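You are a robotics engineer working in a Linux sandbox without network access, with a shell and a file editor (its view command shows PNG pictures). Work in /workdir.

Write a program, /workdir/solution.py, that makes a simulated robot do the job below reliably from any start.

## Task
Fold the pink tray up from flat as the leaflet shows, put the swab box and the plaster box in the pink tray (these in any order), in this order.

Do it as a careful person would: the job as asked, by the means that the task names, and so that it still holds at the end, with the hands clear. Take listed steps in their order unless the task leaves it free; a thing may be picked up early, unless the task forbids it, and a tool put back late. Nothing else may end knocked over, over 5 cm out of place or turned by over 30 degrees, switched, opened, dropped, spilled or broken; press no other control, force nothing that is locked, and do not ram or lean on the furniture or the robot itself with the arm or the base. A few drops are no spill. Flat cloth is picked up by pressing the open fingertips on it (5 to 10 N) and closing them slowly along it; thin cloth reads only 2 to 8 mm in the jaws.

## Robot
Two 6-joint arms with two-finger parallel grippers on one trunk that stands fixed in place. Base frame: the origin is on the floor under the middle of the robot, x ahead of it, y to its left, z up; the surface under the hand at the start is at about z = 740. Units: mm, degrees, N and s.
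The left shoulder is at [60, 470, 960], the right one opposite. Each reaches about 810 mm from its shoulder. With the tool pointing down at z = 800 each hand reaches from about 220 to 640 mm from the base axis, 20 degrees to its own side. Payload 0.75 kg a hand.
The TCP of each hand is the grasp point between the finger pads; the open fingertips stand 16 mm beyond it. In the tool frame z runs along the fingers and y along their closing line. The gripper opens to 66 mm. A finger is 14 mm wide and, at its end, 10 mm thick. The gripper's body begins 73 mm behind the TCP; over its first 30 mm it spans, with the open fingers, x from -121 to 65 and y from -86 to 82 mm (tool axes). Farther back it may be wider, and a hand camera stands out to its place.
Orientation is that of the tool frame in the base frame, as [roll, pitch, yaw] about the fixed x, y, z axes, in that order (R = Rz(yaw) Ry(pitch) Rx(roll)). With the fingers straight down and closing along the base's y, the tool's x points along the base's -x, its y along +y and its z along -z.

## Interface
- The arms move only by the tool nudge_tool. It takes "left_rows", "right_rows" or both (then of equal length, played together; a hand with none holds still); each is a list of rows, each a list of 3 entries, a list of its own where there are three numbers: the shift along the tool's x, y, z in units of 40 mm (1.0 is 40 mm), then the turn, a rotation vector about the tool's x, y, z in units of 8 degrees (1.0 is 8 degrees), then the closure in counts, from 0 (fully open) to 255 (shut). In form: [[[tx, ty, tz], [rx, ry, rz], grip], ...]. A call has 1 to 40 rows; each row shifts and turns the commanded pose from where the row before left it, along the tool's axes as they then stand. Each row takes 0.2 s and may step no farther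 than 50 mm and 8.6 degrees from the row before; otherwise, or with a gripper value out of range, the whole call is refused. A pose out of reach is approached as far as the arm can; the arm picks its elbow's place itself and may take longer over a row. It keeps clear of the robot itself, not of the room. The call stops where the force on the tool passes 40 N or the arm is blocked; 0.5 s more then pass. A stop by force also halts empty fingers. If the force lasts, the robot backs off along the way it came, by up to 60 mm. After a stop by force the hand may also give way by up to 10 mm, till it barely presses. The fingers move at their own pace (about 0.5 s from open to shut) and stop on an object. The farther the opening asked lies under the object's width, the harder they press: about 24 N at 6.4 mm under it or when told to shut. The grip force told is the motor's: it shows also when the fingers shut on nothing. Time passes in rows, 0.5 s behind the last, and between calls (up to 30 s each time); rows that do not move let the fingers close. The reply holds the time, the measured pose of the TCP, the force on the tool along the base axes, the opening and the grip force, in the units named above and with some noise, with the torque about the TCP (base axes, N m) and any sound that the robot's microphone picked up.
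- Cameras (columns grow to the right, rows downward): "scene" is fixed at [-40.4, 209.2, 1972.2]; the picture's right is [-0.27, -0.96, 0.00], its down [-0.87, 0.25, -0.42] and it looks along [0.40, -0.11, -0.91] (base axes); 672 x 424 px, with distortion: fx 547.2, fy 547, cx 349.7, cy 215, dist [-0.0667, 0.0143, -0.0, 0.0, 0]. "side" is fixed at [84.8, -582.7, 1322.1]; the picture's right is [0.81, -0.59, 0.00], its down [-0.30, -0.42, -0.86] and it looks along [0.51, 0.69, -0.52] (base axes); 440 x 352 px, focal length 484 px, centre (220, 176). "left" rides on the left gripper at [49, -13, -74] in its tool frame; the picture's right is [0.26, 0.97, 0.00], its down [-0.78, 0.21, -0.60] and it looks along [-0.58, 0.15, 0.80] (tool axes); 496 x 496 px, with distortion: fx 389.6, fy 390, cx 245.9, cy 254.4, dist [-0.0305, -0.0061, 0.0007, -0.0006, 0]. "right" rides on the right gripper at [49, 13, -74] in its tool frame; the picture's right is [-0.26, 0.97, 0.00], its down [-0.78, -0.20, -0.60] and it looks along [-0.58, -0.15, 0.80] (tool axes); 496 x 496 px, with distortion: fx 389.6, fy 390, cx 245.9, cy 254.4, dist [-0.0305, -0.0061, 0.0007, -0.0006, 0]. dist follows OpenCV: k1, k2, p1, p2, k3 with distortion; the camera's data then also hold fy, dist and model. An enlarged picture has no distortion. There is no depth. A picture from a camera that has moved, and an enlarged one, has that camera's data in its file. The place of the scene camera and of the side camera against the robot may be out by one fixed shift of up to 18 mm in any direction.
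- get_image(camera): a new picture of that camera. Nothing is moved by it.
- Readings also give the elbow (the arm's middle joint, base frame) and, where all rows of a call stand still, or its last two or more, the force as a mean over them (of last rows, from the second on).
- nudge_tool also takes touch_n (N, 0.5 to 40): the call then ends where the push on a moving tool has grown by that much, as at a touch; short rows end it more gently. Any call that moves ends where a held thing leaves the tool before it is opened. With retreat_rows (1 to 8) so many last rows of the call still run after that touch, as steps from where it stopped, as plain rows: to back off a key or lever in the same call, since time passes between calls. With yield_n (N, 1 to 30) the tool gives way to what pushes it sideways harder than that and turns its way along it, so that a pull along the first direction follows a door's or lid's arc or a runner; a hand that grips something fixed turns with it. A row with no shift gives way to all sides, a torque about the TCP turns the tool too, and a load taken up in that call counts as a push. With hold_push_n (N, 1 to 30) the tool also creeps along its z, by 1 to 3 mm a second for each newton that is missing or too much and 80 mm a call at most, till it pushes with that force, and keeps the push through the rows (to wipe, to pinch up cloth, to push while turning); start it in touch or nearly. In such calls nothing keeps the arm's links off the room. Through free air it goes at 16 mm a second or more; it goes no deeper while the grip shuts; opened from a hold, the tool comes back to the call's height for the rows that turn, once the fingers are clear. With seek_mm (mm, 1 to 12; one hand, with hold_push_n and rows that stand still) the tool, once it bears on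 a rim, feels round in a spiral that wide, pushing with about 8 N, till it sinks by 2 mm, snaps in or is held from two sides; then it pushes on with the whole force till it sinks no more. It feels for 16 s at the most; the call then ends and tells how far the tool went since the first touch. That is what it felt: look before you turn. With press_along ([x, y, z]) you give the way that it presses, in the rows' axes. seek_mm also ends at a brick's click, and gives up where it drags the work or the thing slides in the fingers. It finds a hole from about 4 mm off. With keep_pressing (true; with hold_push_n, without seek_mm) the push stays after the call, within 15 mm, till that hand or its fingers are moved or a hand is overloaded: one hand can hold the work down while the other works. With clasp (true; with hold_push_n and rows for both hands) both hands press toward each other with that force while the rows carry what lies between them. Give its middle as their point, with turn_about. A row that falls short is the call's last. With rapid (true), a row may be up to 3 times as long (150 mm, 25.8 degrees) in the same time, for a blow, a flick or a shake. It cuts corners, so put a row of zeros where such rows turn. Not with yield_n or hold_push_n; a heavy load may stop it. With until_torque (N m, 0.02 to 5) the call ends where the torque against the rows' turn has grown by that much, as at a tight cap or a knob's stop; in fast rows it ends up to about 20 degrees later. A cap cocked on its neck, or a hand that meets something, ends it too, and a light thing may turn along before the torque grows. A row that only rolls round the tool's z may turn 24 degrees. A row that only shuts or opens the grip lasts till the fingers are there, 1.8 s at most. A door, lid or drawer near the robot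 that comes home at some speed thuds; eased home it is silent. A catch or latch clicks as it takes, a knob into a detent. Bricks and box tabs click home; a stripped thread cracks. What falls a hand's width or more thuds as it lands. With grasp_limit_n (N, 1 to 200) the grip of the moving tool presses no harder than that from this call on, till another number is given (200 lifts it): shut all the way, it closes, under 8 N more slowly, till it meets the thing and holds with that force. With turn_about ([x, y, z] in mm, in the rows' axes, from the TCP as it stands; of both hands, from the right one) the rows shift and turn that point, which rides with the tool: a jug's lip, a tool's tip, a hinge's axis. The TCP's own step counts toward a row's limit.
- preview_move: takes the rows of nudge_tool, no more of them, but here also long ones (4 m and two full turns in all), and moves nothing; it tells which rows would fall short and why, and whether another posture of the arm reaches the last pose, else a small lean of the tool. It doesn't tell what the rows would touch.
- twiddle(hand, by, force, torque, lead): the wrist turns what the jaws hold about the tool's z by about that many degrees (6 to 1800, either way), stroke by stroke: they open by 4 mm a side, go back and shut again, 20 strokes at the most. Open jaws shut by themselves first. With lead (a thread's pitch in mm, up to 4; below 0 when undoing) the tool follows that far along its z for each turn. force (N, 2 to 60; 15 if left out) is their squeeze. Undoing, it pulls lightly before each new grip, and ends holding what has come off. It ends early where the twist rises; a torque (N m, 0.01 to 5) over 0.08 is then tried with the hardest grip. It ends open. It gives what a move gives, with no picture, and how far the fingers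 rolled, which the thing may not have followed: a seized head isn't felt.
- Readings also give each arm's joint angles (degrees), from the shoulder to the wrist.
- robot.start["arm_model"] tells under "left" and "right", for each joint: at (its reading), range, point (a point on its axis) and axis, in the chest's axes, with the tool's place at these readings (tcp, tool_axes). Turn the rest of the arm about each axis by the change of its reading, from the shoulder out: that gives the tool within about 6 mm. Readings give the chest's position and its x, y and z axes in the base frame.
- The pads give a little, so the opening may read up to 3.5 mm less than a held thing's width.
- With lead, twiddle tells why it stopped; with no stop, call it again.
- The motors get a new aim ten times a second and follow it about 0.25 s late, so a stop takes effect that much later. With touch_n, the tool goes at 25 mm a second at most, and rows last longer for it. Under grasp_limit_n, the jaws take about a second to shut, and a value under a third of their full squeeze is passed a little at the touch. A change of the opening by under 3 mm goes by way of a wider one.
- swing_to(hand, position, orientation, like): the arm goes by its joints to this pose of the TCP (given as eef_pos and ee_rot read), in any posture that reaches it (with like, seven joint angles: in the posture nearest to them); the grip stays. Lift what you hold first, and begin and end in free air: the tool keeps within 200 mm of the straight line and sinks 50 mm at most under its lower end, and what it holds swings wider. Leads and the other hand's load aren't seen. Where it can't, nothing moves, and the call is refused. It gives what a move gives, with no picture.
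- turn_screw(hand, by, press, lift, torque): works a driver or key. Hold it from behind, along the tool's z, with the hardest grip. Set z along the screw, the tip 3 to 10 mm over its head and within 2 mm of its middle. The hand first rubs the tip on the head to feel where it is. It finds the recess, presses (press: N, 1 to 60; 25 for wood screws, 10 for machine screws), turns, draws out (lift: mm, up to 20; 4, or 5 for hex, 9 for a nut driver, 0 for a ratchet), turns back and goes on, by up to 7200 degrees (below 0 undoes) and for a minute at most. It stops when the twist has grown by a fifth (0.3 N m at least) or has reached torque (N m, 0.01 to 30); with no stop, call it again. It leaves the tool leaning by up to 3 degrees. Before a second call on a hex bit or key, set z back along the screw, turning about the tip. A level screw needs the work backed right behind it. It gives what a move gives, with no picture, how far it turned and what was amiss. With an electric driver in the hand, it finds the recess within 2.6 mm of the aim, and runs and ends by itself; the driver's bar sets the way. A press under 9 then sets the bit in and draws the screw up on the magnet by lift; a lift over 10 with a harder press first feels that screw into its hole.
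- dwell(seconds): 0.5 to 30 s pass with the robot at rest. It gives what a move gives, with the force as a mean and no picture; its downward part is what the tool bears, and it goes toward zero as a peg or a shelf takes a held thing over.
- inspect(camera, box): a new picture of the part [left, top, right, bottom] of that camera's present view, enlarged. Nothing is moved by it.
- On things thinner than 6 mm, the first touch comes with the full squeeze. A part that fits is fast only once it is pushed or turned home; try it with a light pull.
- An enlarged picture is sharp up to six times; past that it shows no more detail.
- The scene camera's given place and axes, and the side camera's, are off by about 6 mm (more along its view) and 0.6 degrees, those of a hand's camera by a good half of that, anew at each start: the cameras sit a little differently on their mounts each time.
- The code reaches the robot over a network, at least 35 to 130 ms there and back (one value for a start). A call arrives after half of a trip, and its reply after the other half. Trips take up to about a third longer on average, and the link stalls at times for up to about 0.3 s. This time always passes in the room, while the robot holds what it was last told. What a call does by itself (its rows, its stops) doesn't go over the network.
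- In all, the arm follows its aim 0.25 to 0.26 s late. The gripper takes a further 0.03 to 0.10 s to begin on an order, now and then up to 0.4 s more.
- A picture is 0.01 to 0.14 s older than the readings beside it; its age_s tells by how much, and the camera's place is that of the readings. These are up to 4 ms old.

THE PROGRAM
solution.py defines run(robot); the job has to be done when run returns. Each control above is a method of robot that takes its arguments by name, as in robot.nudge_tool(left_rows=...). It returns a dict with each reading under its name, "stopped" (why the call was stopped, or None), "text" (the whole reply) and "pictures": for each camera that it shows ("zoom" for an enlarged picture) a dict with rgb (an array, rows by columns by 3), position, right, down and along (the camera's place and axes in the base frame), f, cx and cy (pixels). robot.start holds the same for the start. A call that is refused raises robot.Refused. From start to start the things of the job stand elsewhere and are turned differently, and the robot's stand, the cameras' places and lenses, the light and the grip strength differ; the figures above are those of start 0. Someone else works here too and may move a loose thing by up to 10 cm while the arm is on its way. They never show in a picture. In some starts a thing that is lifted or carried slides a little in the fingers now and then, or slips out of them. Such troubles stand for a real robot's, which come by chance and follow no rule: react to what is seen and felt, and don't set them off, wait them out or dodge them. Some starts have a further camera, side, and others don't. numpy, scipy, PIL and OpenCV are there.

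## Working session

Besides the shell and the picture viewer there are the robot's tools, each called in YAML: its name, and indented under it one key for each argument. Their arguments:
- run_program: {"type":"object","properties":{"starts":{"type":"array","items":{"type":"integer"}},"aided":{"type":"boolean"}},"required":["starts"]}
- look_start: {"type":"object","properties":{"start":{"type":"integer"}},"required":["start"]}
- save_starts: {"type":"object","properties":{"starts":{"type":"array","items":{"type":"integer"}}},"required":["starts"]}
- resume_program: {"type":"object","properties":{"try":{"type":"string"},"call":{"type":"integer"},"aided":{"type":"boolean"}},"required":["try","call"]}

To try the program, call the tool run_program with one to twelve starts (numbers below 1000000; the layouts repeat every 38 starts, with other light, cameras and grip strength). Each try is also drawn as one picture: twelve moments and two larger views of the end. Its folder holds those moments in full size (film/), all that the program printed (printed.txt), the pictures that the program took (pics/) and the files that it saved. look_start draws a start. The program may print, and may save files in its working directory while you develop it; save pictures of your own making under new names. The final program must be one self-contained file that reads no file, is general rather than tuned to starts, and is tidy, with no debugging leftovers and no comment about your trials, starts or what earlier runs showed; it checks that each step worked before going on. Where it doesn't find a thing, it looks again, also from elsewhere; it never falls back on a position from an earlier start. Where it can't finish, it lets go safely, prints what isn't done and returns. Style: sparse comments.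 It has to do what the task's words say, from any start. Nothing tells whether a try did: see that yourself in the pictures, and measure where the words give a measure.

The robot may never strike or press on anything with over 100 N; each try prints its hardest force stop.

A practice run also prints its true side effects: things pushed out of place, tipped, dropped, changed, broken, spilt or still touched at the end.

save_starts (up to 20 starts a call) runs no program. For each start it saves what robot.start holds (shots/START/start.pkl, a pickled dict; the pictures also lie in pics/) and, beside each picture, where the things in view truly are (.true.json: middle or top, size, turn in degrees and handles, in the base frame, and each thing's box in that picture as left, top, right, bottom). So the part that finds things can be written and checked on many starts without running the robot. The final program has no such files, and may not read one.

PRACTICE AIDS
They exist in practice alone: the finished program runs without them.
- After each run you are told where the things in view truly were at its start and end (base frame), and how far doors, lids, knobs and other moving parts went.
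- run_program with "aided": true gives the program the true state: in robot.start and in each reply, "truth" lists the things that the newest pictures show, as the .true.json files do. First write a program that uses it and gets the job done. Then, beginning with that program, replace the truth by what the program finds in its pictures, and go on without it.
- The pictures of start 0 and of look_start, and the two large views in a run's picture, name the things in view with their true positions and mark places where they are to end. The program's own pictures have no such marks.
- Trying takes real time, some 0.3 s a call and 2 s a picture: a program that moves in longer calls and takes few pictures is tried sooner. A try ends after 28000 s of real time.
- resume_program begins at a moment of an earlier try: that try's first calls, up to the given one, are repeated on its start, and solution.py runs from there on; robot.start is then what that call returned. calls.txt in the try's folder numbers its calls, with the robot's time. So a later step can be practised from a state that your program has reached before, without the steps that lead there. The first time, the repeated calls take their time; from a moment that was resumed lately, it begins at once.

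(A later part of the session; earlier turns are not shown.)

```bash
cd /workdir && cat src/a_core.py
```

```text
"""Folds the pink tray from its flat blank and packs the two boxes into it."""
import itertools
import re

import cv2
import numpy as np
from scipy import ndimage
from scipy.spatial.transform import Rotation

TABLE = 740.
X, Y, Z = np.eye(3)
TCP, TIP = 0 * Z, 16 * Z
SIGNS = (-1, 1)


class Trouble(Exception):
    """A step cannot go on."""


class OutOfReach(Trouble):
    pass


def turn(degrees):
    return Rotation.from_rotvec(np.radians(degrees)).as_matrix()


def turn_of(matrix):
    return np.degrees(Rotation.from_matrix(matrix).as_rotvec())


def sin(degrees):
    return np.sin(np.radians(degrees))


def cos(degrees):
    return np.cos(np.radians(degrees))


def about_y(a):
    return np.array([[cos(a), 0, sin(a)], [0, 1, 0], [-sin(a), 0, cos(a)]])


def about_z(a):
    return np.array([[cos(a), -sin(a), 0], [sin(a), cos(a), 0], [0, 0, 1]])


def unit(vector):
    return vector / np.linalg.norm(vector)


class Frame:
    """A place on the table with axes u and v. Side -1 mirrors u, so that one stroke serves both arms."""

    def __init__(self, pose, side=1):
        self.pose, self.side = np.array(pose[:3], float), side
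        self.origin = np.array([pose[0], pose[1], TABLE])
        self.axes = about_z(pose[2]) * [side, 1, 1]

    def __call__(self, *point):
        return self.world(np.array(point, float))

    def world(self, points):
        return self.origin + points @ self.axes.T

    def local(self, points):
        return (points - self.origin) @ self.axes

    def tool(self, heading, lean_u=0, lean_v=0):
        """Fingers down, camera side toward heading, wrist leaning by so many degrees."""
        return self.axes @ turn([-lean_v, lean_u, 0]) @ about_z(heading) * [1, -self.side, -1]


def corner(tool, toward=-Z):
    """The corner or edge of the shut fingertips that lies farthest toward a direction."""
    return TIP + np.clip(toward @ tool * 30, -1, 1) * [6.5, 8.5, 0]


# ---------------------------------------------------------------- arms

UPPER_ARM, FOREARM, HAND = np.array([59.5, 0, 300]), 300., 199.8
LOWEST = np.array([-170, -100, 16, -150, 6, -171])
HIGHEST = np.array([170, 67, 172, 150, 122, 171])
GIVE = np.array([.34, .16, .16, .9, .29, 1.8])
PLAY = np.array([.08, .85, .2, .2, .25, .2])
DRAG = np.array([.07, .16, .2, .08, .12, .05])
HAND_BODY = np.array([(x, y, -78) for x in range(-130, 81, 15) for y in range(-90, 91, 15) if min(abs(x), abs(y)) < 36])


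def chain(q):
    """Joint places and axes, TCP and tool axes, all from the shoulder."""
    waist = about_z(q[0])
    upper = waist @ about_y(q[1])
    fore = upper @ about_y(q[2])
    rolled = fore @ about_z(q[3])
    tool = rolled @ about_y(q[4]) @ about_z(q[5])
    elbow = upper @ UPPER_ARM
    wrist = elbow + FOREARM * fore[:, 2]
    places = np.array([0 * Z, 0 * Z, elbow, elbow, wrist, wrist])
    axes = np.array([Z, waist[:, 1], waist[:, 1], fore[:, 2], rolled[:, 1], tool[:, 2]])
    return places, axes, wrist + HAND * tool[:, 2], tool


def joints_for(tcp, tool):
    wrist = tcp - HAND * tool[:, 2]
    upper = np.linalg.norm(UPPER_ARM)
    bend = (wrist @ wrist - upper ** 2 - FOREARM ** 2) / (2 * upper * FOREARM)
    bend = np.degrees(np.arccos(np.clip(bend, -1, 1)))
    waist, slope, inner, crank = np.degrees(np.arctan2(
        [wrist[1], np.hypot(*wrist[:2]), FOREARM * sin(bend), UPPER_ARM[0]],
        [wrist[0], wrist[2], upper + FOREARM * cos(bend), UPPER_ARM[2]]))
    m = (about_z(waist) @ about_y(slope - inner + bend)).T @ tool
    hand = np.arctan2([m[1, 2], np.hypot(m[0, 2], m[1, 2]), m[2, 1]], [m[0, 2], m[2, 2], -m[2, 0]])
    return np.r_[waist, slope - inner - crank, bend + crank, np.degrees(hand)]


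def torques(q, force, torque=np.zeros(3)):
    places, axes, tcp, _ = chain(q)
    return np.cross(axes, tcp - places) @ force / 1000 + axes @ torque


def weight_torques(q):
    places, axes, _, tool = chain(q)
    masses = ((8, places[2] / 2, 1), (7.5, (places[2] + places[4]) / 2, 2), (10, places[4] + 110 * tool[:, 2], 4))
    arms = sum(n * (np.arange(6) <= last)[:, None] * (middle - places) for n, middle, last in masses)
    return (axes * np.cross(arms, -Z)).sum(1) / 1000


class Arm:
    """Plans in true coordinates and offsets joint errors, play and softness in its commands."""

    def __init__(self, name, reply):
        self.name = name
        self.side = -1 if name == 'left' else 1
        self.shoulder = np.array(reply['chest position']) + [60, -470 * self.side, 0]
        self.gaze = np.array(reply['pictures'][name]['along'])
        self.errors = np.zeros(21)
        self.play, self.slack, self.plan = PLAY.copy(), np.zeros(6), []
        self.pin, self.woods = None, []
        self.read(reply)
        self.gaze = self.gaze @ self.read_pose[1]
        self.command = self.sent = self.aim = self.q
        self.bend = np.zeros(6)
        self.opening, self.push = self.told = self.width, np.zeros(3)

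    def read(self, reply):
        get = lambda key: np.array(reply[f'{self.name}_{key}'], float)
        self.read_pose = get('eef_pos'), Rotation.from_euler('xyz', get('ee_rot'), degrees=True).as_matrix()
        self.q = joints_for(self.read_pose[0] - self.shoulder, self.read_pose[1])
        self.force, self.torque, self.width = get('contact_force'), get('ft_torque'), float(get('width'))

    def pose(self, q=None, errors=None):
        q = self.q if q is None else q
        e = self.errors if errors is None else errors
        tcp, tool = chain(q + e[:6] + e[6:12] * weight_torques(q))[2:]
        return self.shoulder + e[12:15] + tcp, tool

    def point(self, at=TIP, q=None):
        tcp, tool = self.pose(q)
        return tcp + tool @ at

    def solve(self, point, tool, at=TIP, give=22):
        """Joint angles; where the arm is too short the wrist leans up to give degrees toward the shoulder."""
        e = self.errors
        axis = unit(np.cross(point - self.shoulder, Z))
        for lean in np.arange(0, give + .1, .25):
            leaning = turn(lean * axis) @ tool
            q = joints_for(point - leaning @ at - self.shoulder - e[12:15], leaning)
            q = q - e[:6] - e[6:12] * weight_torques(q)
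            if q[1] < HIGHEST[1] - 2 and q[2] > LOWEST[2] + 5:
                break
        return q

    def outline(self, point, tool):
        """Points that stand for the gripper and the forearm."""
        places, _, tcp, tool = chain(self.solve(point, tool))
        links = np.linspace(tcp, places[4], 8), np.linspace(places[4], places[2], 8)
        return self.shoulder + np.concatenate([tcp + HAND_BODY @ tool.T, *links])

    def reaches(self, q, margin=0):
        return bool((q > LOWEST + margin).all() and (q < HIGHEST - margin).all())

    def add(self, q, opening=None, push=None):
        if not self.reaches(q):
            raise OutOfReach(f'the {self.name} hand cannot reach its work')
        self.aim = q
        self.opening = self.opening if opening is None else opening
        self.push = self.push if push is None else np.array(push, float)
        self.plan.append((q, self.opening, self.push))

    def line(self, point=None, tool=None, at=TIP, opening=None, push=None, step=20, rows=1):
        start, before, opened, pushed = self.point(at, self.aim), self.pose(self.aim)[1], self.opening, self.push
        shift = 0 * start if point is None else point - start
        spin = 0 * start if tool is None else turn_of(before.T @ tool)
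        more = 0 * start if push is None else push - pushed
        rows = int(np.ceil(max(rows, np.linalg.norm(shift) / step, np.linalg.norm(spin) / 5, np.linalg.norm(more) / 4)))
        for k in np.arange(1, rows + 1) / rows:
            self.add(self.solve(start + k * shift, before @ turn(k * spin), at),
                     None if opening is None else opened + k * (opening - opened), pushed + k * more)

    def swing(self, point, tool, at=TIP, opening=None):
        """A quick straight move through free air; the hand turns the way its joints allow."""
        start, first, last = self.point(at, self.aim), self.aim, self.solve(point, tool, at)
        change = np.abs(last - first)
        rows = int(np.ceil(max(1, np.linalg.norm(point - start) / 28, change[:3].max() / 4, change.max() / 6)))
        for k in np.arange(1, rows + 1) / rows:
            between = self.pose(first + k * (last - first))[1]
            self.add(self.solve(start + k * (point - start), between, at), opening, 0 * Z)

    def rise(self, height, step=15):
        point, self.pin = self.point(q=self.aim), None
        if self.push.any():
            point = self.point()
            self.line(point, push=self.push * Z, rows=2)
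            self.line(point + Z, push=0 * Z, rows=3)
        if point[2] < TABLE + height:
            self.line(np.r_[point[:2], TABLE + height], step=step)

    def wait(self, rows):
        for _ in range(rows):
            self.add(self.aim)

    def row(self, q, opening, push):
        bend = GIVE * torques(q, push)
        loading = (bend - self.bend) * (np.abs(bend) > np.abs(self.bend))
        self.slack = np.clip(self.slack + (q - self.sent + loading) / (.3 if push.any() else .12), -1, 1)
        self.sent, self.bend, self.told = q, bend, (opening, push)
        command = q + bend + (self.play + DRAG) * self.slack
        place, axes = chain(self.command)[2:]
        while True:
            tcp, tool = chain(command)[2:]
            shift, spin = (tcp - place) @ axes / 40, turn_of(axes.T @ tool) / 8
            if np.linalg.norm(shift) < 1.2 and np.linalg.norm(spin) < 1.05:
                break
            command = command + .1 * (self.command - command)
        self.command = command
        return [shift.tolist(), spin.tolist(), int(np.clip(round(255 * (1 - opening / 66)), 0, 255))]

    def forget(self):
        """Drops what is planned but not yet sent."""
        self.plan = []
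        self.aim, self.opening, self.push = self.sent, *self.told

    def learn(self, cut_short):
        if cut_short:
            self.command = self.sent = self.q
            self.slack, self.bend, self.told = np.zeros(6), np.zeros(6), (self.told[0], np.zeros(3))
            self.forget()
        if cut_short or self.push.any():
            return
        bent = GIVE * torques(self.q, self.force, self.torque)
        miss = (self.q - bent - self.command + self.play * self.slack) / (1 + (bent / .4) ** 2)
        self.command = self.command + .3 * miss
        self.play = np.clip(self.play - .1 * miss * self.slack, 0, 1.5)


class Body:
    def __init__(self, robot):
        self.robot, self.clicks = robot, 0
        self.arms = Arm('left', robot.start), Arm('right', robot.start)

    def on(self, side):
        return self.arms[int(side > 0)]

    def call(self, control, **arguments):
        try:
            reply = getattr(self.robot, control)(**arguments)
        except self.robot.Refused as refusal:
            raise Trouble(f'{control} was refused ({refusal})')
        self.clicks += sum(line.count('click') for line in reply['text'].splitlines() if line.startswith('heard'))
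        return reply

    def move(self, harmless=None, jolts=2):
        """Plays both arms' plans together. A stop is trouble, unless it is harmless or a jolt to a pinning finger."""
        busy = [arm for arm in self.arms if arm.plan]
        length = max((len(arm.plan) for arm in busy), default=0)
        plans = {arm: arm.plan + arm.plan[-1:] * (length - len(arm.plan)) for arm in busy}
        for arm in busy:
            arm.plan = []
        for first in range(0, length, 40):
            rows = {f'{arm.name}_rows': [arm.row(*step) for step in plans[arm][first:first + 40]] for arm in busy}
            reply = self.call('nudge_tool', **rows)
            cut_short = reply['stopped'] or ('out of reach' in reply['text'] and 'out of reach')
            for arm in self.arms:
                arm.read(reply)
                if reply['stopped'] or arm in busy:
                    arm.learn(cut_short)
            if not cut_short:
                continue
            holder = next((arm for arm in self.arms if arm.pin), None)
            if holder and jolts:
                for share in .25, .5, .75, 1:
                    holder.add(holder.pin[0], 0, share * holder.pin[1])
                self.move(jolts=0)
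                jolt = re.search(rf'row (\d+) \({holder.name} hand\): the force', cut_short)
                if jolt and holder not in busy:
                    for step in plans[busy[0]][first + int(jolt[1]) - 1:]:
                        busy[0].add(*step)
                    return self.move(harmless, jolts - 1)
            if harmless and harmless in cut_short:
                return False
            raise Trouble(f'a move was cut short ({cut_short})')
        return True
```

```bash
cd /workdir && sed -n 268,340p src/c_work.py; cat spy.py; cat tools/brief.py; cat tools/rolls.py
```

```text
        outer = seen[FLAPS[arm.side][0]]
        if outer < 38:
            raise Trouble('the flap does not rise with the finger')
        finger = Frame(seen, arm.side).local(arm.point(TIP + inward(tray) * (arm.width / 2 + 8.5)))
        along = np.linalg.norm((finger - FOOT - PANELS[0] * slope(outer) - PANELS[1] * slope(outer + 56))[::2])
        path[2:-1, 3] += np.clip(along - 31, -10, 4)
        self.roll_along(arm, tray, path[1:])
        self.pinch_flap(arm, tray)

    def close_flap(self, arm):
        """Straddles a flap that has sprung half open again and closes it between both fingers."""
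        tray, start = self.hold(self.other(arm), 50, 0, 15, -180, 26), self.eyes.tray[FLAPS[arm.side][0]]
        at = TIP - 31 * inward(tray)
        arc = [np.maximum(FOOT + 48 * slope(a) - 11 * Z, 3 * Z) for a in np.linspace(start, 88, 12)]
        arm.swing(tray(arc[0][0] + 8, 0, 90), tray.tool(90, 13), at, 62)
        arm.line(tray.world(arc[0] + 8 * X), at=at, step=7)
        self.move()
        for point in arc:
            arm.line(tray.world(point), at=at, step=4)
        self.move()
        self.reach(arm, tray, FOOT + [-27, 0, 47], 15, 29, 0, rows=7)
        self.move()
        self.roll_along(arm, tray, ROLL[-4:] * [1, 1, 1, 1, 1, 0, 0])
        self.pinch_flap(arm, tray)

    def pinch_flap(self, arm, tray):
        """Pinches a rolled flap's two walls together and strokes them down till the tabs click."""
        clicks = self.body.clicks

        def then(rest, *point, **line):
            arm.line(*point, **line)
            arm.wait(rest)
            self.move('left the tool')

        for force in 12, 17, 20:
            arm.line(tray(EAR_HINGE, 0, 12), tray.tool(90), opening=min(arm.opening, 10), rows=6)
            then(3, opening=0)
            if arm.width > 7.5:
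                then(2, tray(EAR_HINGE, 0, 13), push=8 * Z, rows=4)
            then(1, arm.point(), push=0 * Z, rows=2)
            arm.line(arm.point() - 2 * Z, push=-force * Z, rows=4)
            then(4, opening=4)
            arm.line(arm.point(), push=0 * Z, rows=3)
            then(2, opening=10)
            if self.body.clicks >= clicks + 2:
                break
        then(2, arm.point(q=arm.aim) - 8 * tray.axes[:, 0] + 8 * Z, opening=66, rows=3)
        arm.rise(85)
        self.move()

    def seat_tabs(self, arm, u, v, force):
        tray = Frame(self.eyes.tray, arm.side)
        arm.swing(tray(u, v, 80), tray.tool(-90, 2), opening=0)
        arm.line(tray(u, v, 51), step=6)
        self.move()
        self.press([arm], force, 48)
        arm.wait(2)
        self.move()
        arm.rise(75)
        self.move()

    def hover(self, arm, name, point, tool):
        """Looks at a box from just above it and gives its pose as this hand sees it."""
        arm.swing(point + 110 * Z - 30 * tool[:, 2], tool, opening=66)
        view, box = self.eyes.from_hand(arm, point - 45 * tool[:, 2] + 15 * Z, tool), self.eyes.boxes[name]
        seen = climb(lambda box: view.score(name, box_shape(box)), box, [12, 12, 2, 0, 0, 0])
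        if view.match(name, box_shape(seen)) > .4 and np.abs(seen - box).max() < 14:
            return seen
        confirmed, self.unseen = np.abs(self.unseen - box).max() < 5, box
        if confirmed:
            return box
        raise Trouble(f'the {name} is not where it was')

"""practice harness: log.txt (one line per stroke/look) and calls.log (one line per move)"""
import sys,time,pickle
import numpy as np
N='front wall,back wall,left front ear,right front ear,left back ear,right back ear,left outer wall,left wall top,left inner wall,right outer wall,right wall top,right inner wall'.split(',')
KEYS=('time','left_','right_','chest','left joints','right joints','stops so far')
def f(a,d=0): return '['+' '.join(f'{x:.{d}f}' for x in np.ravel(a))+']'
class Spy:
    def __init__(s,r): s._r=r; s.n=0; s.start=r.start; s.Refused=r.Refused; s.T={}; s.t=0; s.note(r.start)
    def note(s,r):
        s.now={t['name'].replace('pink tray ','').replace('pink ',''):t for t in r.get('truth',[])}; s.T.update(s.now); s.t=r.get('time',s.t)
    def __getattr__(s,k):
        def g(**kw):
            r=getattr(s._r,k)(**kw); s.n+=1; s.note(r)
            ex=' / '.join(l for l in r['text'].split('\n') if not l.startswith(KEYS))
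            if (k=='nudge_tool' and ex) or 'heard' in ex or r['stopped']: print('  TEXT',s.n,ex[:200],r['stopped'])
            return r
        return g
    def pose(s):
        if 'tray' not in s.T: return np.zeros(3)
        t=s.T['tray']; c=np.array(t['centre'][:2]); y=t['yaw']; y=y if y<0 else y-180
        a=np.radians(y); u=np.array([np.cos(a),np.sin(a)]); num=den=0
        for n,p in s.now.items():
            if 'wall' in n and ('left' in n or 'right' in n) and 'pivot' in p and 'tray' in s.now:
                d=np.array(p['pivot'][:2])-c; l=d@u; num+=l*(u[0]*d[1]-u[1]*d[0]); den+=l*l
        return np.r_[c,y+(np.degrees(num/den) if den else 0)]
    def angles(s): return np.array([s.T.get(n,{}).get('now',0) for n in N])
    def box(s,n):
        t=s.T.get(n); return np.r_[t['centre'],t['yaw']%180,t['tilt']] if t else np.zeros(5)
def wrap(g):
    run,Body,Job,Eyes,Frame=(g[k] for k in('run','Body','Job','Eyes','Frame')); S={}
    def patch(c,name,new):
        old=getattr(c,name); setattr(c,name,lambda *a,**k:new(old,*a,**k))
    def init(old,job,robot): old(job,robot); S['job']=job
    def move(old,body,*h,**k):
        busy=[a for a in body.arms if a.plan]; fr=sys._getframe(2)
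        if fr.f_code.co_name=='then': fr=fr.f_back
        try: return old(body,*h,**k)
        finally:
            r=S['r']; T=Frame(S['job'].eyes.tray); A=r.angles()
            if busy:
                S['log'].write(f"{r.n} {fr.f_code.co_name}:{fr.f_lineno} "+' '.join(f"{a.name[0]}{f(T.local(a.point()))} e{f((a.point()-a.point(q=a.aim))@T.axes)} F{f(-a.force@T.axes)} w{a.width:.0f}" for a in busy)+f" | {f(r.pose())} {f(A)}"+''.join(' '+f(r.box(n)) for n in('swab box','plaster box') if n in r.now and S.get('name') in('pack','slide_box'))+'\n')
                S['trace'].append(A)
    def attempt(old,job,stroke,*args):
        S['trace']=[]; S['name']=stroke.__name__; r=S['r']; n=r.n
        ok=old(job,stroke,*args); tr=np.array(S['trace'] or [r.angles()]); ch=np.flatnonzero(np.ptp(tr,axis=0)>9)
        print(f"{n}-{r.n} t{r.t:.0f} {stroke.__name__}",*[a.name if hasattr(a,'name') else f(a) if np.ndim(a)==1 else '' if np.ndim(a) else a if isinstance(a,str) else f'{a:.0f}' for a in args],'FAILED' if ok else '',' '.join(''.join(w[0] for w in N[i].split()).upper()+f'^{tr[:,i].max():.0f}' for i in ch))
        return ok
    def fit_tray(old,e,*a):
        ok=old(e,*a); r=S['r']; d=e.tray[3:]-r.angles()
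        print(f"    see {f(e.tray[:3])} d{f(e.tray[:3]-r.pose(),1)} "+(f"true{f(r.angles())} "+' '.join(f'{i}:{x:+.0f}' for i,x in enumerate(d) if abs(x)>4) if r.T else f(e.tray[3:]))+f" m{S.get('m',0):.2f}",'' if ok else 'NOMATCH'); return ok
    def match(old,v,*a): S['m']=old(v,*a); S.setdefault('ms',{})[a[0]]=S['m']; return S['m']
    def survey(old,e):
        old(e); r=S['r']; off=(e.tray[:3]-r.pose())[:2]
        print('    boxes',*[f"{f(b)} m{S['ms'][n]:.2f}"+(f" d{f(np.r_[b[:2]-off-r.box(n)[:2],(b[2]-r.box(n)[3]+90)%180-90])} z{r.box(n)[2]:.0f} t{r.box(n)[4]:.0f}" if r.T else '') for n,b in e.boxes.items()])
    def hover(old,h,arm,name,*a):
        b=old(h,arm,name,*a); print(f"    hover d{f((b-h.eyes.boxes[name])[:3],1)} m{S['m']:.2f}"); return b
    def flap(old,e,arm,a):
        t=old(e,arm,a); i=g['FLAPS'][arm.side]; print(f"    FLAP {S['r'].n} {f(t[i])} true {f(S['r'].angles()[np.array(i)-3])} d{f(t[:2]-e.tray[:2],1)}"); return t
    def bench(old,job): old(job); print('bench',f(job.bench),job.lifter.name,'shift',f(job.eyes.shift))
    import os,re
    m=re.search(r'start(\d+)',os.getcwd()); mode=int(m[1])//38 if m else 0
    def pinch(old,h,arm,tray):
        if mode not in(3,4) or arm.side>0 or S.get('forced'): return old(h,arm,tray)
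        S['forced']=1; print('FORCED failure',mode)
        if mode==3: arm.line(tray(88.4,0,16),tray.tool(90),opening=9,rows=6); arm.wait(2); h.move('left the tool')
        arm.line(arm.point(q=arm.aim)-8*tray.axes[:,0]+8*g['Z'],opening=66,rows=3); arm.wait(2); h.move('left the tool'); arm.rise(85); h.move()
    patch(g['Hands'],'pinch_flap',pinch)
    fe=g['fit_errors']
    def fit_errors(arm,sights,touches):
        e=fe(arm,sights,touches); print('  cal',arm.name,len(sights),None if e is None else f"off{f(e[:6],1)} sag{f(e[7:11],2)} bp{f(e[12:15],1)} mp{f(e[15:18],1)}"); return e
    g['fit_errors']=fit_errors
    for c,n,new in((Job,'__init__',init),(Body,'move',move),(Job,'attempt',attempt),(Eyes,'fit_tray',fit_tray),(g['View'],'match',match),(Eyes,'survey',survey),(g['Hands'],'hover',hover),(Job,'choose_bench',bench),(Eyes,'flap_in_hand',flap)): patch(c,n,new)
    def spied(robot):
        out=sys.stdout; sys.stdout=open('log.txt','w',buffering=1); S.update(r=Spy(robot),log=open('calls.log','w',buffering=1),trace=[]); t=time.time()
        try: run(S['r'])
        finally: print(f"END calls {S['r'].n} t{S['r'].t:.0f} real {time.time()-t:.0f} cpu {time.process_time():.0f} clicks {S['job'].body.clicks}"); sys.stdout=out
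    spied.S=S
    return spied
"""brief.py RUN [starts] : one compact paragraph per start"""
import sys,glob,re
run=sys.argv[1]
for d in sorted(glob.glob(f'/workdir/runs/{run}_start*'),key=lambda d:int(d.split('start')[1])):
    n=d.split('start')[1]
    if sys.argv[2:] and n not in sys.argv[2:]: continue
    out=[]
    for l in open(d+'/log.txt'):
        l=l.rstrip()
        m=re.match(r'(\d+)-(\d+) t\d+ (\w+) ?(.*)',l)
        if m:
            a=re.sub(r'\[.*?\]| [LR][FB]E\^0','',m[4]).replace('left','L').replace('right','R').replace(' box','').split()
            keep=m[3] in('roll_flap','lift_flap','lift_wall') or 'FAILED' in a
            out.append(f"{m[3]}({' '.join(x for x in a if keep or '^' not in x)})"+(f'@{m[1]}' if 'FAILED' in a or m[3]=='roll_flap' else ''))
        elif 'TEXT' in l:
            m=re.match(r' *TEXT (\d+) (.*)',l); t=m[2]
            out.append(f"<{m[1]} "+('FORCE '+t.split('(')[1][0] if 'passed its limit' in t else t.replace(' None','').replace('heard: ','')[:40])+'>')
        elif l.startswith('bench'): out.append(l.split('shift')[0])
        elif 'NOMATCH' in l: out.append('NOMATCH')
        elif not l.startswith(' ') and 'cut short' not in l: out.append('{'+l[:130]+'}')
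    s=' '.join(out); s=re.sub(r'(fold_ear\(\w -?1 170\) ){4}','ears ',s)
    print(f'## {n}:',s)
"""rolls.py RUN.. : each roll as tip u,z : outer/top/inner (ear)"""
import sys,glob,re,numpy as np
for run in sys.argv[1].split(','):
  for d in sorted(glob.glob(f'/workdir/runs/{run}_start*'),key=lambda d:int(d.split('start')[1])):
    if sys.argv[2:] and d.split('start')[1] not in sys.argv[2:]: continue
    rows=[];
    def flush():
        if len(rows)>3: print(d.split('/')[-1].replace('_start','/'),rows[0][0],rows[0][1],' '.join(r[2] for r in rows[2:20]),'..',' '.join(r[3] for r in rows[20:24:2]),rows[-1][3])
        rows.clear()
    for l in open(d+'/calls.log'):
        m=re.match(r'(\d+) (?:roll_flap|pinch_flap|roll_along|close_flap|pinch):\d+ (\w)\[(.*?)\] e.*? F\[(.*?)\] w(\d+) \| \[.*?\] \[(.*?)\]',l)
        if not m: flush(); continue
        p=np.array(m[3].split(),float); A=np.array(m[6].split(),float).astype(int); R=m[2]=='r'; f=A[9:12] if R else A[6:9]; e=max(A[[3,5]] if R else A[[2,4]]); F=float(m[4].split()[2])
        a=f'{f[0]}/{f[1]}/{f[2]}'
        rows.append((m[1],m[2],f'{abs(p[0])-float(m[5])/2:.0f},{p[2]:.0f}:{a}'+(f'e{e}' if e>96 else '')+(f'F{-F:.0f}' if F<-9 else ''),a))
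    flush()
```

```bash
cd /workdir && cat src/b_see.py
```

```text
# ---------------------------------------------------------------- shapes

CARD, WALL = 1.6, 47.2
HALF_LENGTH, HALF_WIDTH, EAR_HINGE, INSIDE = 90.8, 61., 88.4, 85.
PANELS = np.array([46.9, 4.8, 46.3])
EAR = np.array([(0, 2.5), (0, 45.6), (32.6, 43.6), (57.5, 30), (57.5, 6.3), (53.6, 2.5)])
FLAP = [np.array(half + [(r, -v) for r, v in half[::-1]]) for half in (
    [(0, 62.5), (46.9, 62.5)], [(0, 60), (4.8, 59)],
    [(0, 59), (46.3, 55.7), (46.3, 44), (48.3, 42.5), (48.3, 22.5), (46.3, 21)])]
QUARTER = np.array([(0, 108.2), (89, 108.2), (89, 106.6), (121, 104.6), (145.9, 91), (145.9, 67.3), (142, 63.5),
                    (138.7, 63.5), (138.7, 59), (188.8, 55.7), (188.8, 44.5), (190.8, 42.5), (190.8, 22.5),
                    (188.8, 20.5), (188.8, 0)])
SLOT = np.array([(84.8, 19.7), (84.8, 45.4), (88.5, 45.4), (88.5, 19.7), (84.8, 19.7)])
OUTLINE = np.concatenate([np.stack([loop[:-1], loop[1:]], 1) for u in SIGNS for v in SIGNS
                          for loop in ((QUARTER * [u, v])[::u * v], (SLOT * [u, v])[::u * v])])
SQUARE = np.array([(1, 1, 0), (1, -1, 0), (-1, -1, 0), (-1, 1, 0)])

# A tray is x, y, yaw and its hinges; ends are -1 (front) and 1 (back), sides -1 (left) and 1 (right).
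WALLS = {-1: 3, 1: 4}
EARS = {(-1, -1): 5, (-1, 1): 6, (1, -1): 7, (1, 1): 8}
FLAPS = {-1: [9, 10, 11], 1: [12, 13, 14]}
LEAST = np.r_[[-np.inf] * 3, 0, 0, [-50] * 4, np.zeros(6)]
FLAP_STATES = [(a, 2 * a, 0) for a in range(0, 22, 2)] + [
    (30, 50, 5), (30, 70, 30), (50, 55, 10), (50, 80, 45), (70, 60, 15), (70, 90, 45), (85, 95, 55), (88, 55, 123),
    (50, 40, 65), (30, 130, 30), (90, 88, 92)]

# A box is x, y, yaw and its size as it lies.
BOXES = ('swab box', 'plaster box')
SIZES = [(54, 86, 36), (36, 86, 54), (36, 54, 86)]
ON_RIM = (54, 86, 72)


def tray_shape(tray):
    """The card's faces and the cut edges that may face up."""
    faces, cuts = [SQUARE * [HALF_LENGTH, HALF_WIDTH, 0]], []
    for end in SIGNS:
        a, foot = tray[WALLS[end]], end * HALF_WIDTH * Y
        up, inward = np.array([0, end * cos(a), sin(a)]), np.array([0, -end * sin(a), cos(a)])
        faces.append(foot + np.array([(-89, 0), (-89, WALL), (89, WALL), (89, 0)]) @ [X, up])
        cuts.append(faces[-1][1:3])
        for side in SIGNS:
            b = tray[EARS[end, side]]
            faces.append(foot + side * EAR_HINGE * X + EAR @ [side * cos(b) * X + sin(b) * inward, up])
            if tray[FLAPS[side]].sum() < 140:
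                cuts.append(faces[-1][1:4])
    for side in SIGNS:
        foot = side * HALF_LENGTH * X
        for outline, length, a in zip(FLAP, PANELS, np.cumsum(tray[FLAPS[side]])):
            way = np.array([side * cos(a), 0, sin(a)])
            faces.append(foot + outline @ [way, Y])
            foot = foot + length * way
    frame = Frame(tray)
    return [[frame.world(points + CARD / 2 * Z) for points in part] for part in (faces, cuts)]


def box_shape(box):
    low = Frame(box).world(SQUARE * box[3:] / 2)
    top = low + box[5] * Z
    return [top] + [np.array([low[i - 1], low[i], top[i], top[i - 1]]) for i in range(4)], []


def footprint(box, margin=0):
    grid = np.array(list(itertools.product(np.linspace(-1, 1, 5), np.linspace(-1, 1, 7), [0])))
    return Frame(box).world(grid * (box[3:] / 2 + margin))


def flap_edge(angles):
    """How far the free edge of a side flap lies out from its foot, and how high."""
    return PANELS @ cos(np.cumsum(angles)), PANELS @ sin(np.cumsum(angles))


# ---------------------------------------------------------------- pictures

WOOD = np.array([.22, -.39], np.float32)
TINTS = {'wood': (0, 0), 'tray': (.11, .43), 'swab box': (-.53, .12), 'plaster box': (.19, -.22),
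         'grey': (-.22, .39), 'yellow': (-.08, -.6)}
CELL = 4
MAP = np.stack(np.meshgrid(np.arange(180., 720, CELL), np.arange(-480., 481, CELL), [TABLE], indexing='ij'), 3)[:, :, 0]


def blur(image, sigma):
    return cv2.GaussianBlur(image.astype(np.float32), (0, 0), sigma)


def distance_to(mask):
    return cv2.distanceTransform(np.uint8(mask == 0), cv2.DIST_L2, 3)


class View:
    """A picture, its camera, and how much each pixel looks like each thing (-1 to 1)."""

    def __init__(self, picture, woods, shift=0):
        f, rgb = picture['f'], picture['rgb']
        self.lens = np.array([[f, 0, picture['cx']], [0, picture.get('fy', f), picture['cy']], [0, 0, 1.]])
        if 'dist' in picture:
            rgb = cv2.undistort(rgb, self.lens, np.array(picture['dist'], float))
        self.place = np.array(picture['position'], float) + shift
        self.axes = Rotation.from_matrix(np.stack([picture[k] for k in ('right', 'down', 'along')], 1)).as_matrix()
        self.scale = f * abs(self.axes[2, 2]) / (self.place[2] - TABLE)
        self.image = blur(rgb, .8) + 3
        tint, light = np.log(self.image[..., ::2] / self.image[..., 1:2]), self.image.mean(2)
        wood, bright = WOOD, 80
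        for _ in range(4):
            near = (np.linalg.norm(tint[::4, ::4] - wood, axis=2) < .2) & (light[::4, ::4] > 35)
            if near.sum() > 200:
                wood, bright = np.median(tint[::4, ::4][near], 0), np.median(light[::4, ::4][near])
        woods.append(wood)
        tint, light = tint - np.median(woods, 0), light / bright
        far = np.array([np.hypot(tint[..., 0] - red, tint[..., 1] - blue) for red, blue in TINTS.values()])
        sure = np.clip(light * 6 - 1.8, 0, 1)
        self.like = {name: sure * np.clip(10 * (np.delete(far, i, 0).min(0) - far[i]), -1, 1)
                     for i, name in enumerate(TINTS)}
        white = (tint[..., 1] > .12) & (tint[..., 0] < -.04) & (light > 1.1)
        gap = cv2.getStructuringElement(cv2.MORPH_ELLIPSE, (2 * int(1.5 + 3 * self.scale) + 1,) * 2)
        for name in BOXES:
            colour = blur(self.like[name], 2 * self.scale) > .6
            self.like[name][white & (distance_to(colour) < 26 * self.scale)] = .4
            self.like[name] = cv2.morphologyEx(self.like[name], cv2.MORPH_CLOSE, gap)
            self.like['tray'][self.like[name] > .35] = 0
        self.strange = (far[0] > .25) | (light < .35)
        grey = rgb.mean(2)
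        self.rough = np.minimum(blur(np.abs(blur(grey, .6) - blur(grey, 1.6)), 1.2) / bright / .06, 1)

    def pixels(self, points):
        seen = (points - self.place) @ self.axes @ self.lens.T
        return seen[..., :2] / np.maximum(seen[..., 2:], 1)

    def sample(self, image, points):
        return ndimage.map_coordinates(image, np.moveaxis(self.pixels(points), -1, 0)[::-1], order=0)

    def on_card(self, pixels):
        rays = np.c_[pixels, np.ones(len(pixels))] @ np.linalg.inv(self.lens).T @ self.axes.T
        return self.place + rays * (TABLE + CARD - self.place[2]) / np.minimum(rays[:, 2:], -1e-3)

    def masks(self, shape):
        faces, cuts = ([np.round(self.pixels(points).clip(-9e3, 9e3) * 16).astype(np.int32) for points in part]
                       for part in shape)
        inside, edges = np.zeros((2, *self.rough.shape), np.uint8)
        for face in faces:
            cv2.fillPoly(inside, [face], 1, shift=4)
        cv2.polylines(edges, cuts, False, 1, shift=4)
        return inside, edges

    def score(self, name, shape):
        inside, edges = self.masks(shape)
        return sum(cv2.mean(image, mask)[0] * cv2.countNonZero(mask) * weight
                   for image, mask, weight in ((self.like[name], inside, 1), (self.rough, edges, 6)))

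    def match(self, name, shape):
        """Near 1 where the thing's colour fills a shape and ends with it."""
        away, like = distance_to(self.masks(shape)[0]) / self.scale, self.like[name]
        inside, around = like[away == 0], like[(away > 4) & (away < 20)]
        return (inside.sum() - 2 * (around > .6).sum()) / max(np.abs(inside).sum(), .3 * inside.size, 99)

    def peaks(self, name, height, width):
        """Where on the table a thing's colour lies thickest, best first."""
        heap = blur(self.sample(self.like[name], MAP + height * Z).clip(0), width / CELL)
        for _ in range(3):
            spot = MAP[np.unravel_index(heap.argmax(), heap.shape)]
            heap[np.linalg.norm(MAP - spot, axis=2) < 4 * width] = 0
            yield spot[:2]

    def rim(self):
        """Pixels where card meets wood, and the outward direction at each."""
        card = ndimage.binary_opening(self.like['tray'] > 0, iterations=2)
        loops = cv2.findContours(np.uint8(card), cv2.RETR_LIST, cv2.CHAIN_APPROX_NONE)[0]
        spots = np.concatenate([np.zeros((0, 2), int)] + [loop[::3, 0] for loop in loops if len(loop) > 25])
        spots = spots[((spots > 6) & (spots < np.array(card.shape[::-1]) - 7)).all(1)]
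        out = -np.stack(np.gradient(blur(card, 2))[::-1], 2)[spots[:, 1], spots[:, 0]]
        out /= np.linalg.norm(out, axis=1, keepdims=True) + 1e-9
        steps = np.arange(-6, 6.1, .5)
        across = np.moveaxis(spots[:, None] + steps[:, None] * out[:, None], 2, 0)[::-1]
        wood = ndimage.map_coordinates(np.float32(~self.strange), across, order=0)[:, 16:].mean(1) > .45
        fall = np.maximum(-np.diff(ndimage.map_coordinates(self.image[..., 2], across, order=1)), 0)
        fall = fall ** 2 * (np.abs(np.arange(24) - 3 - fall[:, 3:-5].argmax(1)[:, None]) <= 3)
        offset = fall @ (steps[:-1] + .25) / (fall.sum(1) + 1e-9)
        return (spots + offset[:, None] * out)[wood], out[wood]


class HandView(View):
    def __init__(self, picture, arm):
        super().__init__(picture, arm.woods)
        tcp, tool = arm.read_pose
        self.arm, self.q, self.mount = arm, arm.q, ((self.place - tcp) @ tool, tool.T @ self.axes)
        self.aim(arm.errors)

    def aim(self, errors):
        tcp, tool = self.arm.pose(self.q, errors)
        self.place, self.axes = tcp + tool @ (self.mount[0] + errors[15:18]), tool @ self.mount[1] @ turn(errors[18:])
        return self


def climb(score, guess, reach, scans=()):
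    """The best state near a guess; scans give whole ranges to try as well."""
    best = np.array(guess, float)
    top = score(best)

    def attempt(index, values):
        nonlocal best, top
        for value in values:
            trial = best.copy()
            trial[index] = value
            worth = score(trial)
            if worth > top:
                best, top = trial, worth

    for shrink in 1, .7, .5, .3, .2, .12, .06:
        for index, values in scans if shrink > .4 else ():
            attempt(index, values)
        for index in np.flatnonzero(reach):
            attempt(index, best[index] + np.array([-1, -.4, .4, 1]) * reach[index] * shrink)
    return best


def fit_box(view, name, box, sizes=()):
    turns = [np.r_[yaw, size] for size in sizes or [box[3:]] for yaw in box[2] + np.arange(-84, 90, 12)]
    return climb(lambda box: view.score(name, box_shape(box)), box, [12, 12, 8, 0, 0, 0], [([2, 3, 4, 5], turns)])


# An arm's errors: joint offsets, sag of the joints, shift of its foot, shift and turn of its camera.
DOUBT = np.r_[[1.5] * 6, 1e-3, .12, .2, .5, .5, 1e-3, 15, 15, 4, 3, 3, 3, .4, .4, .4]


def fit_errors(arm, sights, touches):
    """The errors that bring a hand's views of the flat blank onto its outline, or None."""
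    along = OUTLINE[:, 1] - OUTLINE[:, 0]
    lengths = np.linalg.norm(along, axis=1)
    along /= lengths[:, None]
    normals = along @ [[0, 1], [-1, 0]]
    rims = [view.rim() for view, _ in sights]

    def overlap(errors):
        return sum(view.aim(errors).score('tray', tray_shape(tray)) for view, tray in sights)

    def spots(errors, step=0):
        return np.concatenate([Frame(tray).local(view.aim(errors).on_card(pixels + step * out))[:, :2]
                               for (view, tray), (pixels, out) in zip(sights, rims)])

    def misses(errors):
        heights = [tcp[2] + tool[2] @ corner(tool) - TABLE - CARD for tcp, tool in (arm.pose(q, errors) for q in touches)]
        return np.r_[((spots(errors) - OUTLINE[nearest, 0]) * normals[nearest]).sum(1) / pixel, heights]

    errors = arm.errors
    if sum(len(pixels) for pixels, _ in rims) < 100:
        return None
    if not errors.any():
        errors = climb(overlap, errors, np.r_[np.zeros(5), 3, np.zeros(6), 20, 20, np.zeros(7)])
    for width in 30, 20, 14, 10, 7, 5, 3, 2, 1.5, 1, 1, 1:
        seen = spots(errors)
        out = spots(errors, 1) - seen
        size = np.linalg.norm(out, axis=1) + 1e-9
        gaps = seen[:, None] - OUTLINE[:, 0]
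        gaps -= np.clip((gaps * along).sum(2), 0, lengths)[..., None] * along
        gaps = np.linalg.norm(gaps, axis=2) + 200 * (out @ normals.T < .3 * size[:, None])
        nearest = gaps.argmin(1)
        pixel = np.maximum((out * normals[nearest]).sum(1), .3 * size)
        gaps, miss = gaps.min(1) / pixel, misses(errors)
        slopes = np.stack([(misses(errors + step) - miss) * 1e3 for step in np.diag(DOUBT) * 1e-3], 1)
        trusted = slopes.T * np.r_[1 / (1 + (gaps / width) ** 2) ** 2 / (12 * width ** 2), [2] * len(touches)]
        errors = errors - DOUBT * np.linalg.solve(trusted @ slopes + np.eye(len(DOUBT)), trusted @ miss + errors / DOUBT)
    return errors if (gaps < 2).mean() > .35 and np.abs(errors / DOUBT).max() < 6 else None


# ---------------------------------------------------------------- looking

LEVEL = (0, 0, -90)
CALIBRATION = ((0, -5, 0, 70, -30, 150), (-45, 10, -10, 70, -20, 120), (-90, 25, 0, 90, -20, 130),
               (-135, 15, 15, 60, -50, 130), (-180, 25, 0, 60, -40, 110), (-175, 5, -10, 70, 20, 120),
               (-265, 5, -5, 110, 30, 120))


class Eyes:
    """Keeps the places of the tray and the boxes, in the scene camera's frame, and matches the arms to it."""

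    def __init__(self, body):
        self.body, self.shift, self.woods = body, np.zeros(3), []
        self.tray, self.locked, self.boxes, self.fallen = np.zeros(15), [], {}, set()
        self.sights, self.touches = ({arm: [] for arm in body.arms} for _ in range(2))

    def aside(self, arm):
        level = Frame(LEVEL, arm.side)
        spot = level(400, 285, 170)
        if np.linalg.norm(arm.point(q=arm.aim) - spot) > 40:
            arm.rise(110)
            arm.swing(spot, level.tool(-90, 4))

    def park(self):
        for arm in self.body.arms:
            self.aside(arm)
        self.body.move()

    def scene(self):
        self.whole = View(self.body.call('get_image', camera='scene')['pictures']['scene'], self.woods, self.shift)
        return self.whole

    def zoom(self, points):
        spots, size = self.whole.pixels(points), self.whole.rough.shape[::-1]
        low = np.clip(spots.min(0) - 8, 0, np.subtract(size, 40))
        box = np.r_[low, np.clip(spots.max(0) + 8, low + 40, size)].astype(int).tolist()
        return View(self.body.call('inspect', camera='scene', box=box)['pictures']['zoom'], self.woods, self.shift)

    def glance(self, arm):
        return HandView(self.body.call('get_image', camera=arm.name)['pictures'][arm.name], arm)

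    def from_hand(self, arm, point, tool):
        for _ in range(20):
            if arm.reaches(arm.solve(point, tool, give=12), 2):
                break
            point = point + 15 * unit((arm.shoulder - point) * [1, 1, 0])
        arm.swing(point, tool, opening=66)
        arm.wait(1)
        self.body.move()
        return self.glance(arm)

    def peek(self, arm, target, tool, distance=185):
        """A slanting view of a place."""
        arm.rise(110)
        return self.from_hand(arm, np.maximum(target - distance * tool @ arm.gaze, [300, -999, TABLE + 125]), tool)

    def overviews(self):
        yield self.scene()
        for u, arm in itertools.product((60, 230), self.body.arms):
            level = Frame(LEVEL, arm.side)
            view = self.peek(arm, level(u, 500, 0), level.tool(-75), 280)
            self.park()
            yield view

    def zoom_tray(self):
        ends = np.concatenate([SQUARE * [205, 70, 0], SQUARE * [150, 115, 0], SQUARE * [190, 100, 0] + 50 * Z])
        return self.zoom(Frame(self.tray).world(ends))

    def fit_tray(self, scans=(), slant=None):
        view = self.zoom_tray()
        axes = slant and slant.axes

        def score(state):
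            if (state[:15] < LEAST).any():
                return -np.inf
            shape = tray_shape(state)
            if not slant:
                return view.score('tray', shape)
            slant.axes = axes @ turn([*state[15:], 0])
            return view.score('tray', shape) + slant.score('tray', shape)

        # A hinge that lies flat is freed only by the scan after a stroke on it.
        reach = np.r_[6, 6, 2, 6 * (self.tray[3:] != 0), [.4 * bool(slant)] * 2]
        reach[self.locked] = 0
        for index, _ in scans:
            reach[index] = 6
        start = np.r_[self.tray, 0, 0]
        state = climb(score, start, reach, scans)
        if view.match('tray', tray_shape(state)) < .93:
            shifted = climb(score, start, np.r_[35, 35, 10, np.zeros(14)], scans)
            state = max(state, climb(score, shifted, reach, scans), key=score)
        self.tray = state[:15]
        return view.match('tray', tray_shape(self.tray)) > .65

    def find_tray(self, scans=()):
        for view in self.overviews():
            self.tray[:3] = *next(view.peaks('tray', 0, 60)), -90
            self.tray = climb(lambda tray: view.score('tray', tray_shape(tray)), self.tray,
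                              np.r_[40, 40, 20, np.zeros(12)], [(2, np.arange(-174, 0, 8))])
            if self.fit_tray(scans):
                return
        raise Trouble('the tray cannot be made out')

    def follow_tray(self, scans=(), slant=None):
        self.park()
        before = self.tray.copy()
        if not self.fit_tray(scans, slant):
            self.tray = before.copy()
            self.find_tray(scans)
        if np.abs(self.tray - before)[:2].max() > 12:
            self.fit_tray(scans, slant)

    def flap_in_hand(self, arm, angles):
        """The tray, with the flap that this hand is folding, as the hand's own camera sees it."""
        view, tray, reach = self.glance(arm), self.tray.copy(), np.r_[2, 2, np.zeros(13)]
        tray[FLAPS[arm.side]], reach[FLAPS[arm.side]] = angles, (8, 8, 0)
        return climb(lambda tray: view.score('tray', tray_shape(tray)), tray, reach)

    def gauge(self):
        """The blank's known size tells how far off the scene camera really is."""
        view = self.zoom_tray()
        place, ray = view.place, unit(Frame(self.tray).origin - view.place)

        def score(state):
            view.place = place + state[15] * ray
            return view.score('tray', tray_shape(state))

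        state = climb(score, np.r_[self.tray, 0], np.r_[3, 3, 1, np.zeros(12), 20])
        self.tray, self.shift = state[:15], self.shift + state[15] * ray

    def within(self, points, margin=0):
        return (np.abs(Frame(self.tray).local(points)[:, :2]) - margin < [HALF_LENGTH, HALF_WIDTH]).all(1)

    def survey(self):
        """Finds the boxes, and marks in the scene picture whatever else stands about."""
        missing = list(BOXES)
        for view in self.overviews():
            for name in list(missing):
                sizes = SIZES if name in self.fallen else SIZES[:1]
                fits = [fit_box(view, name, np.r_[spot, 0, sizes[0]]) for spot in view.peaks(name, 30, 18)]
                box = max(fits, key=lambda box: view.match(name, box_shape(box)))
                near = self.zoom(Frame(box).world(SQUARE * 80 + 20 * Z)) if view is self.whole else view
                box = fit_box(near, name, box, sizes)
                if name in self.fallen and 0 < self.within(footprint(box, -8)).mean() < 1:
                    box = fit_box(near, name, np.r_[box[:3], ON_RIM])
                if near.match(name, box_shape(box)) > .45:
                    self.boxes[name] = box
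                    missing.remove(name)
            if not missing:
                break
        else:
            raise Trouble(f'the {missing[0]} cannot be found')
        known = sum(self.whole.masks(shape)[0] for shape in (tray_shape(self.tray), *map(box_shape, self.boxes.values())))
        others = self.whole.strange & (distance_to(known) > 7 * self.whole.scale)
        not_leaflet = np.maximum(self.whole.like['grey'], self.whole.like['tray']) <= 0
        self.clutter = np.uint8(ndimage.binary_opening(others, np.ones((2, 2))))
        self.things = np.uint8(distance_to(ndimage.binary_opening(others & not_leaflet, np.ones((3, 3)))) < 4)

    def cluttered(self, points):
        return self.whole.sample(self.clutter, points) > 0

    def risk(self, point, tool):
        """Grows with how much of the gripper's body, where it is low, seems to stand over other things."""
        body = point + (HAND_BODY - TIP) @ tool.T
        return 6 * int(self.whole.sample(self.things, body[body[:, 2] < TABLE + 150]).sum())

    def calibrate(self, arm, closely):
        before = self.tray.copy()
        tray, level = Frame(before, arm.side), Frame(LEVEL, arm.side)
        if closely:
            views = [self.from_hand(arm, tray(*stance[3:]), tray.tool(*stance[:3])) for stance in CALIBRATION]
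        else:
            views = [self.peek(arm, tray(100, 0, 0), level.tool(*stance), 160)
                     for stance in ((-20, 0, 0), (-90, 15, -5), (-170, 15, 0))]
        self.follow_tray()
        if np.abs(self.tray - before).max() > 3:
            return False
        sights = self.sights[arm] + [(view, (before + self.tray) / 2) for view in views]
        errors = fit_errors(arm, sights, self.touches[arm])
        if errors is not None:
            arm.errors, self.sights[arm] = errors, sights
        return errors is not None
```

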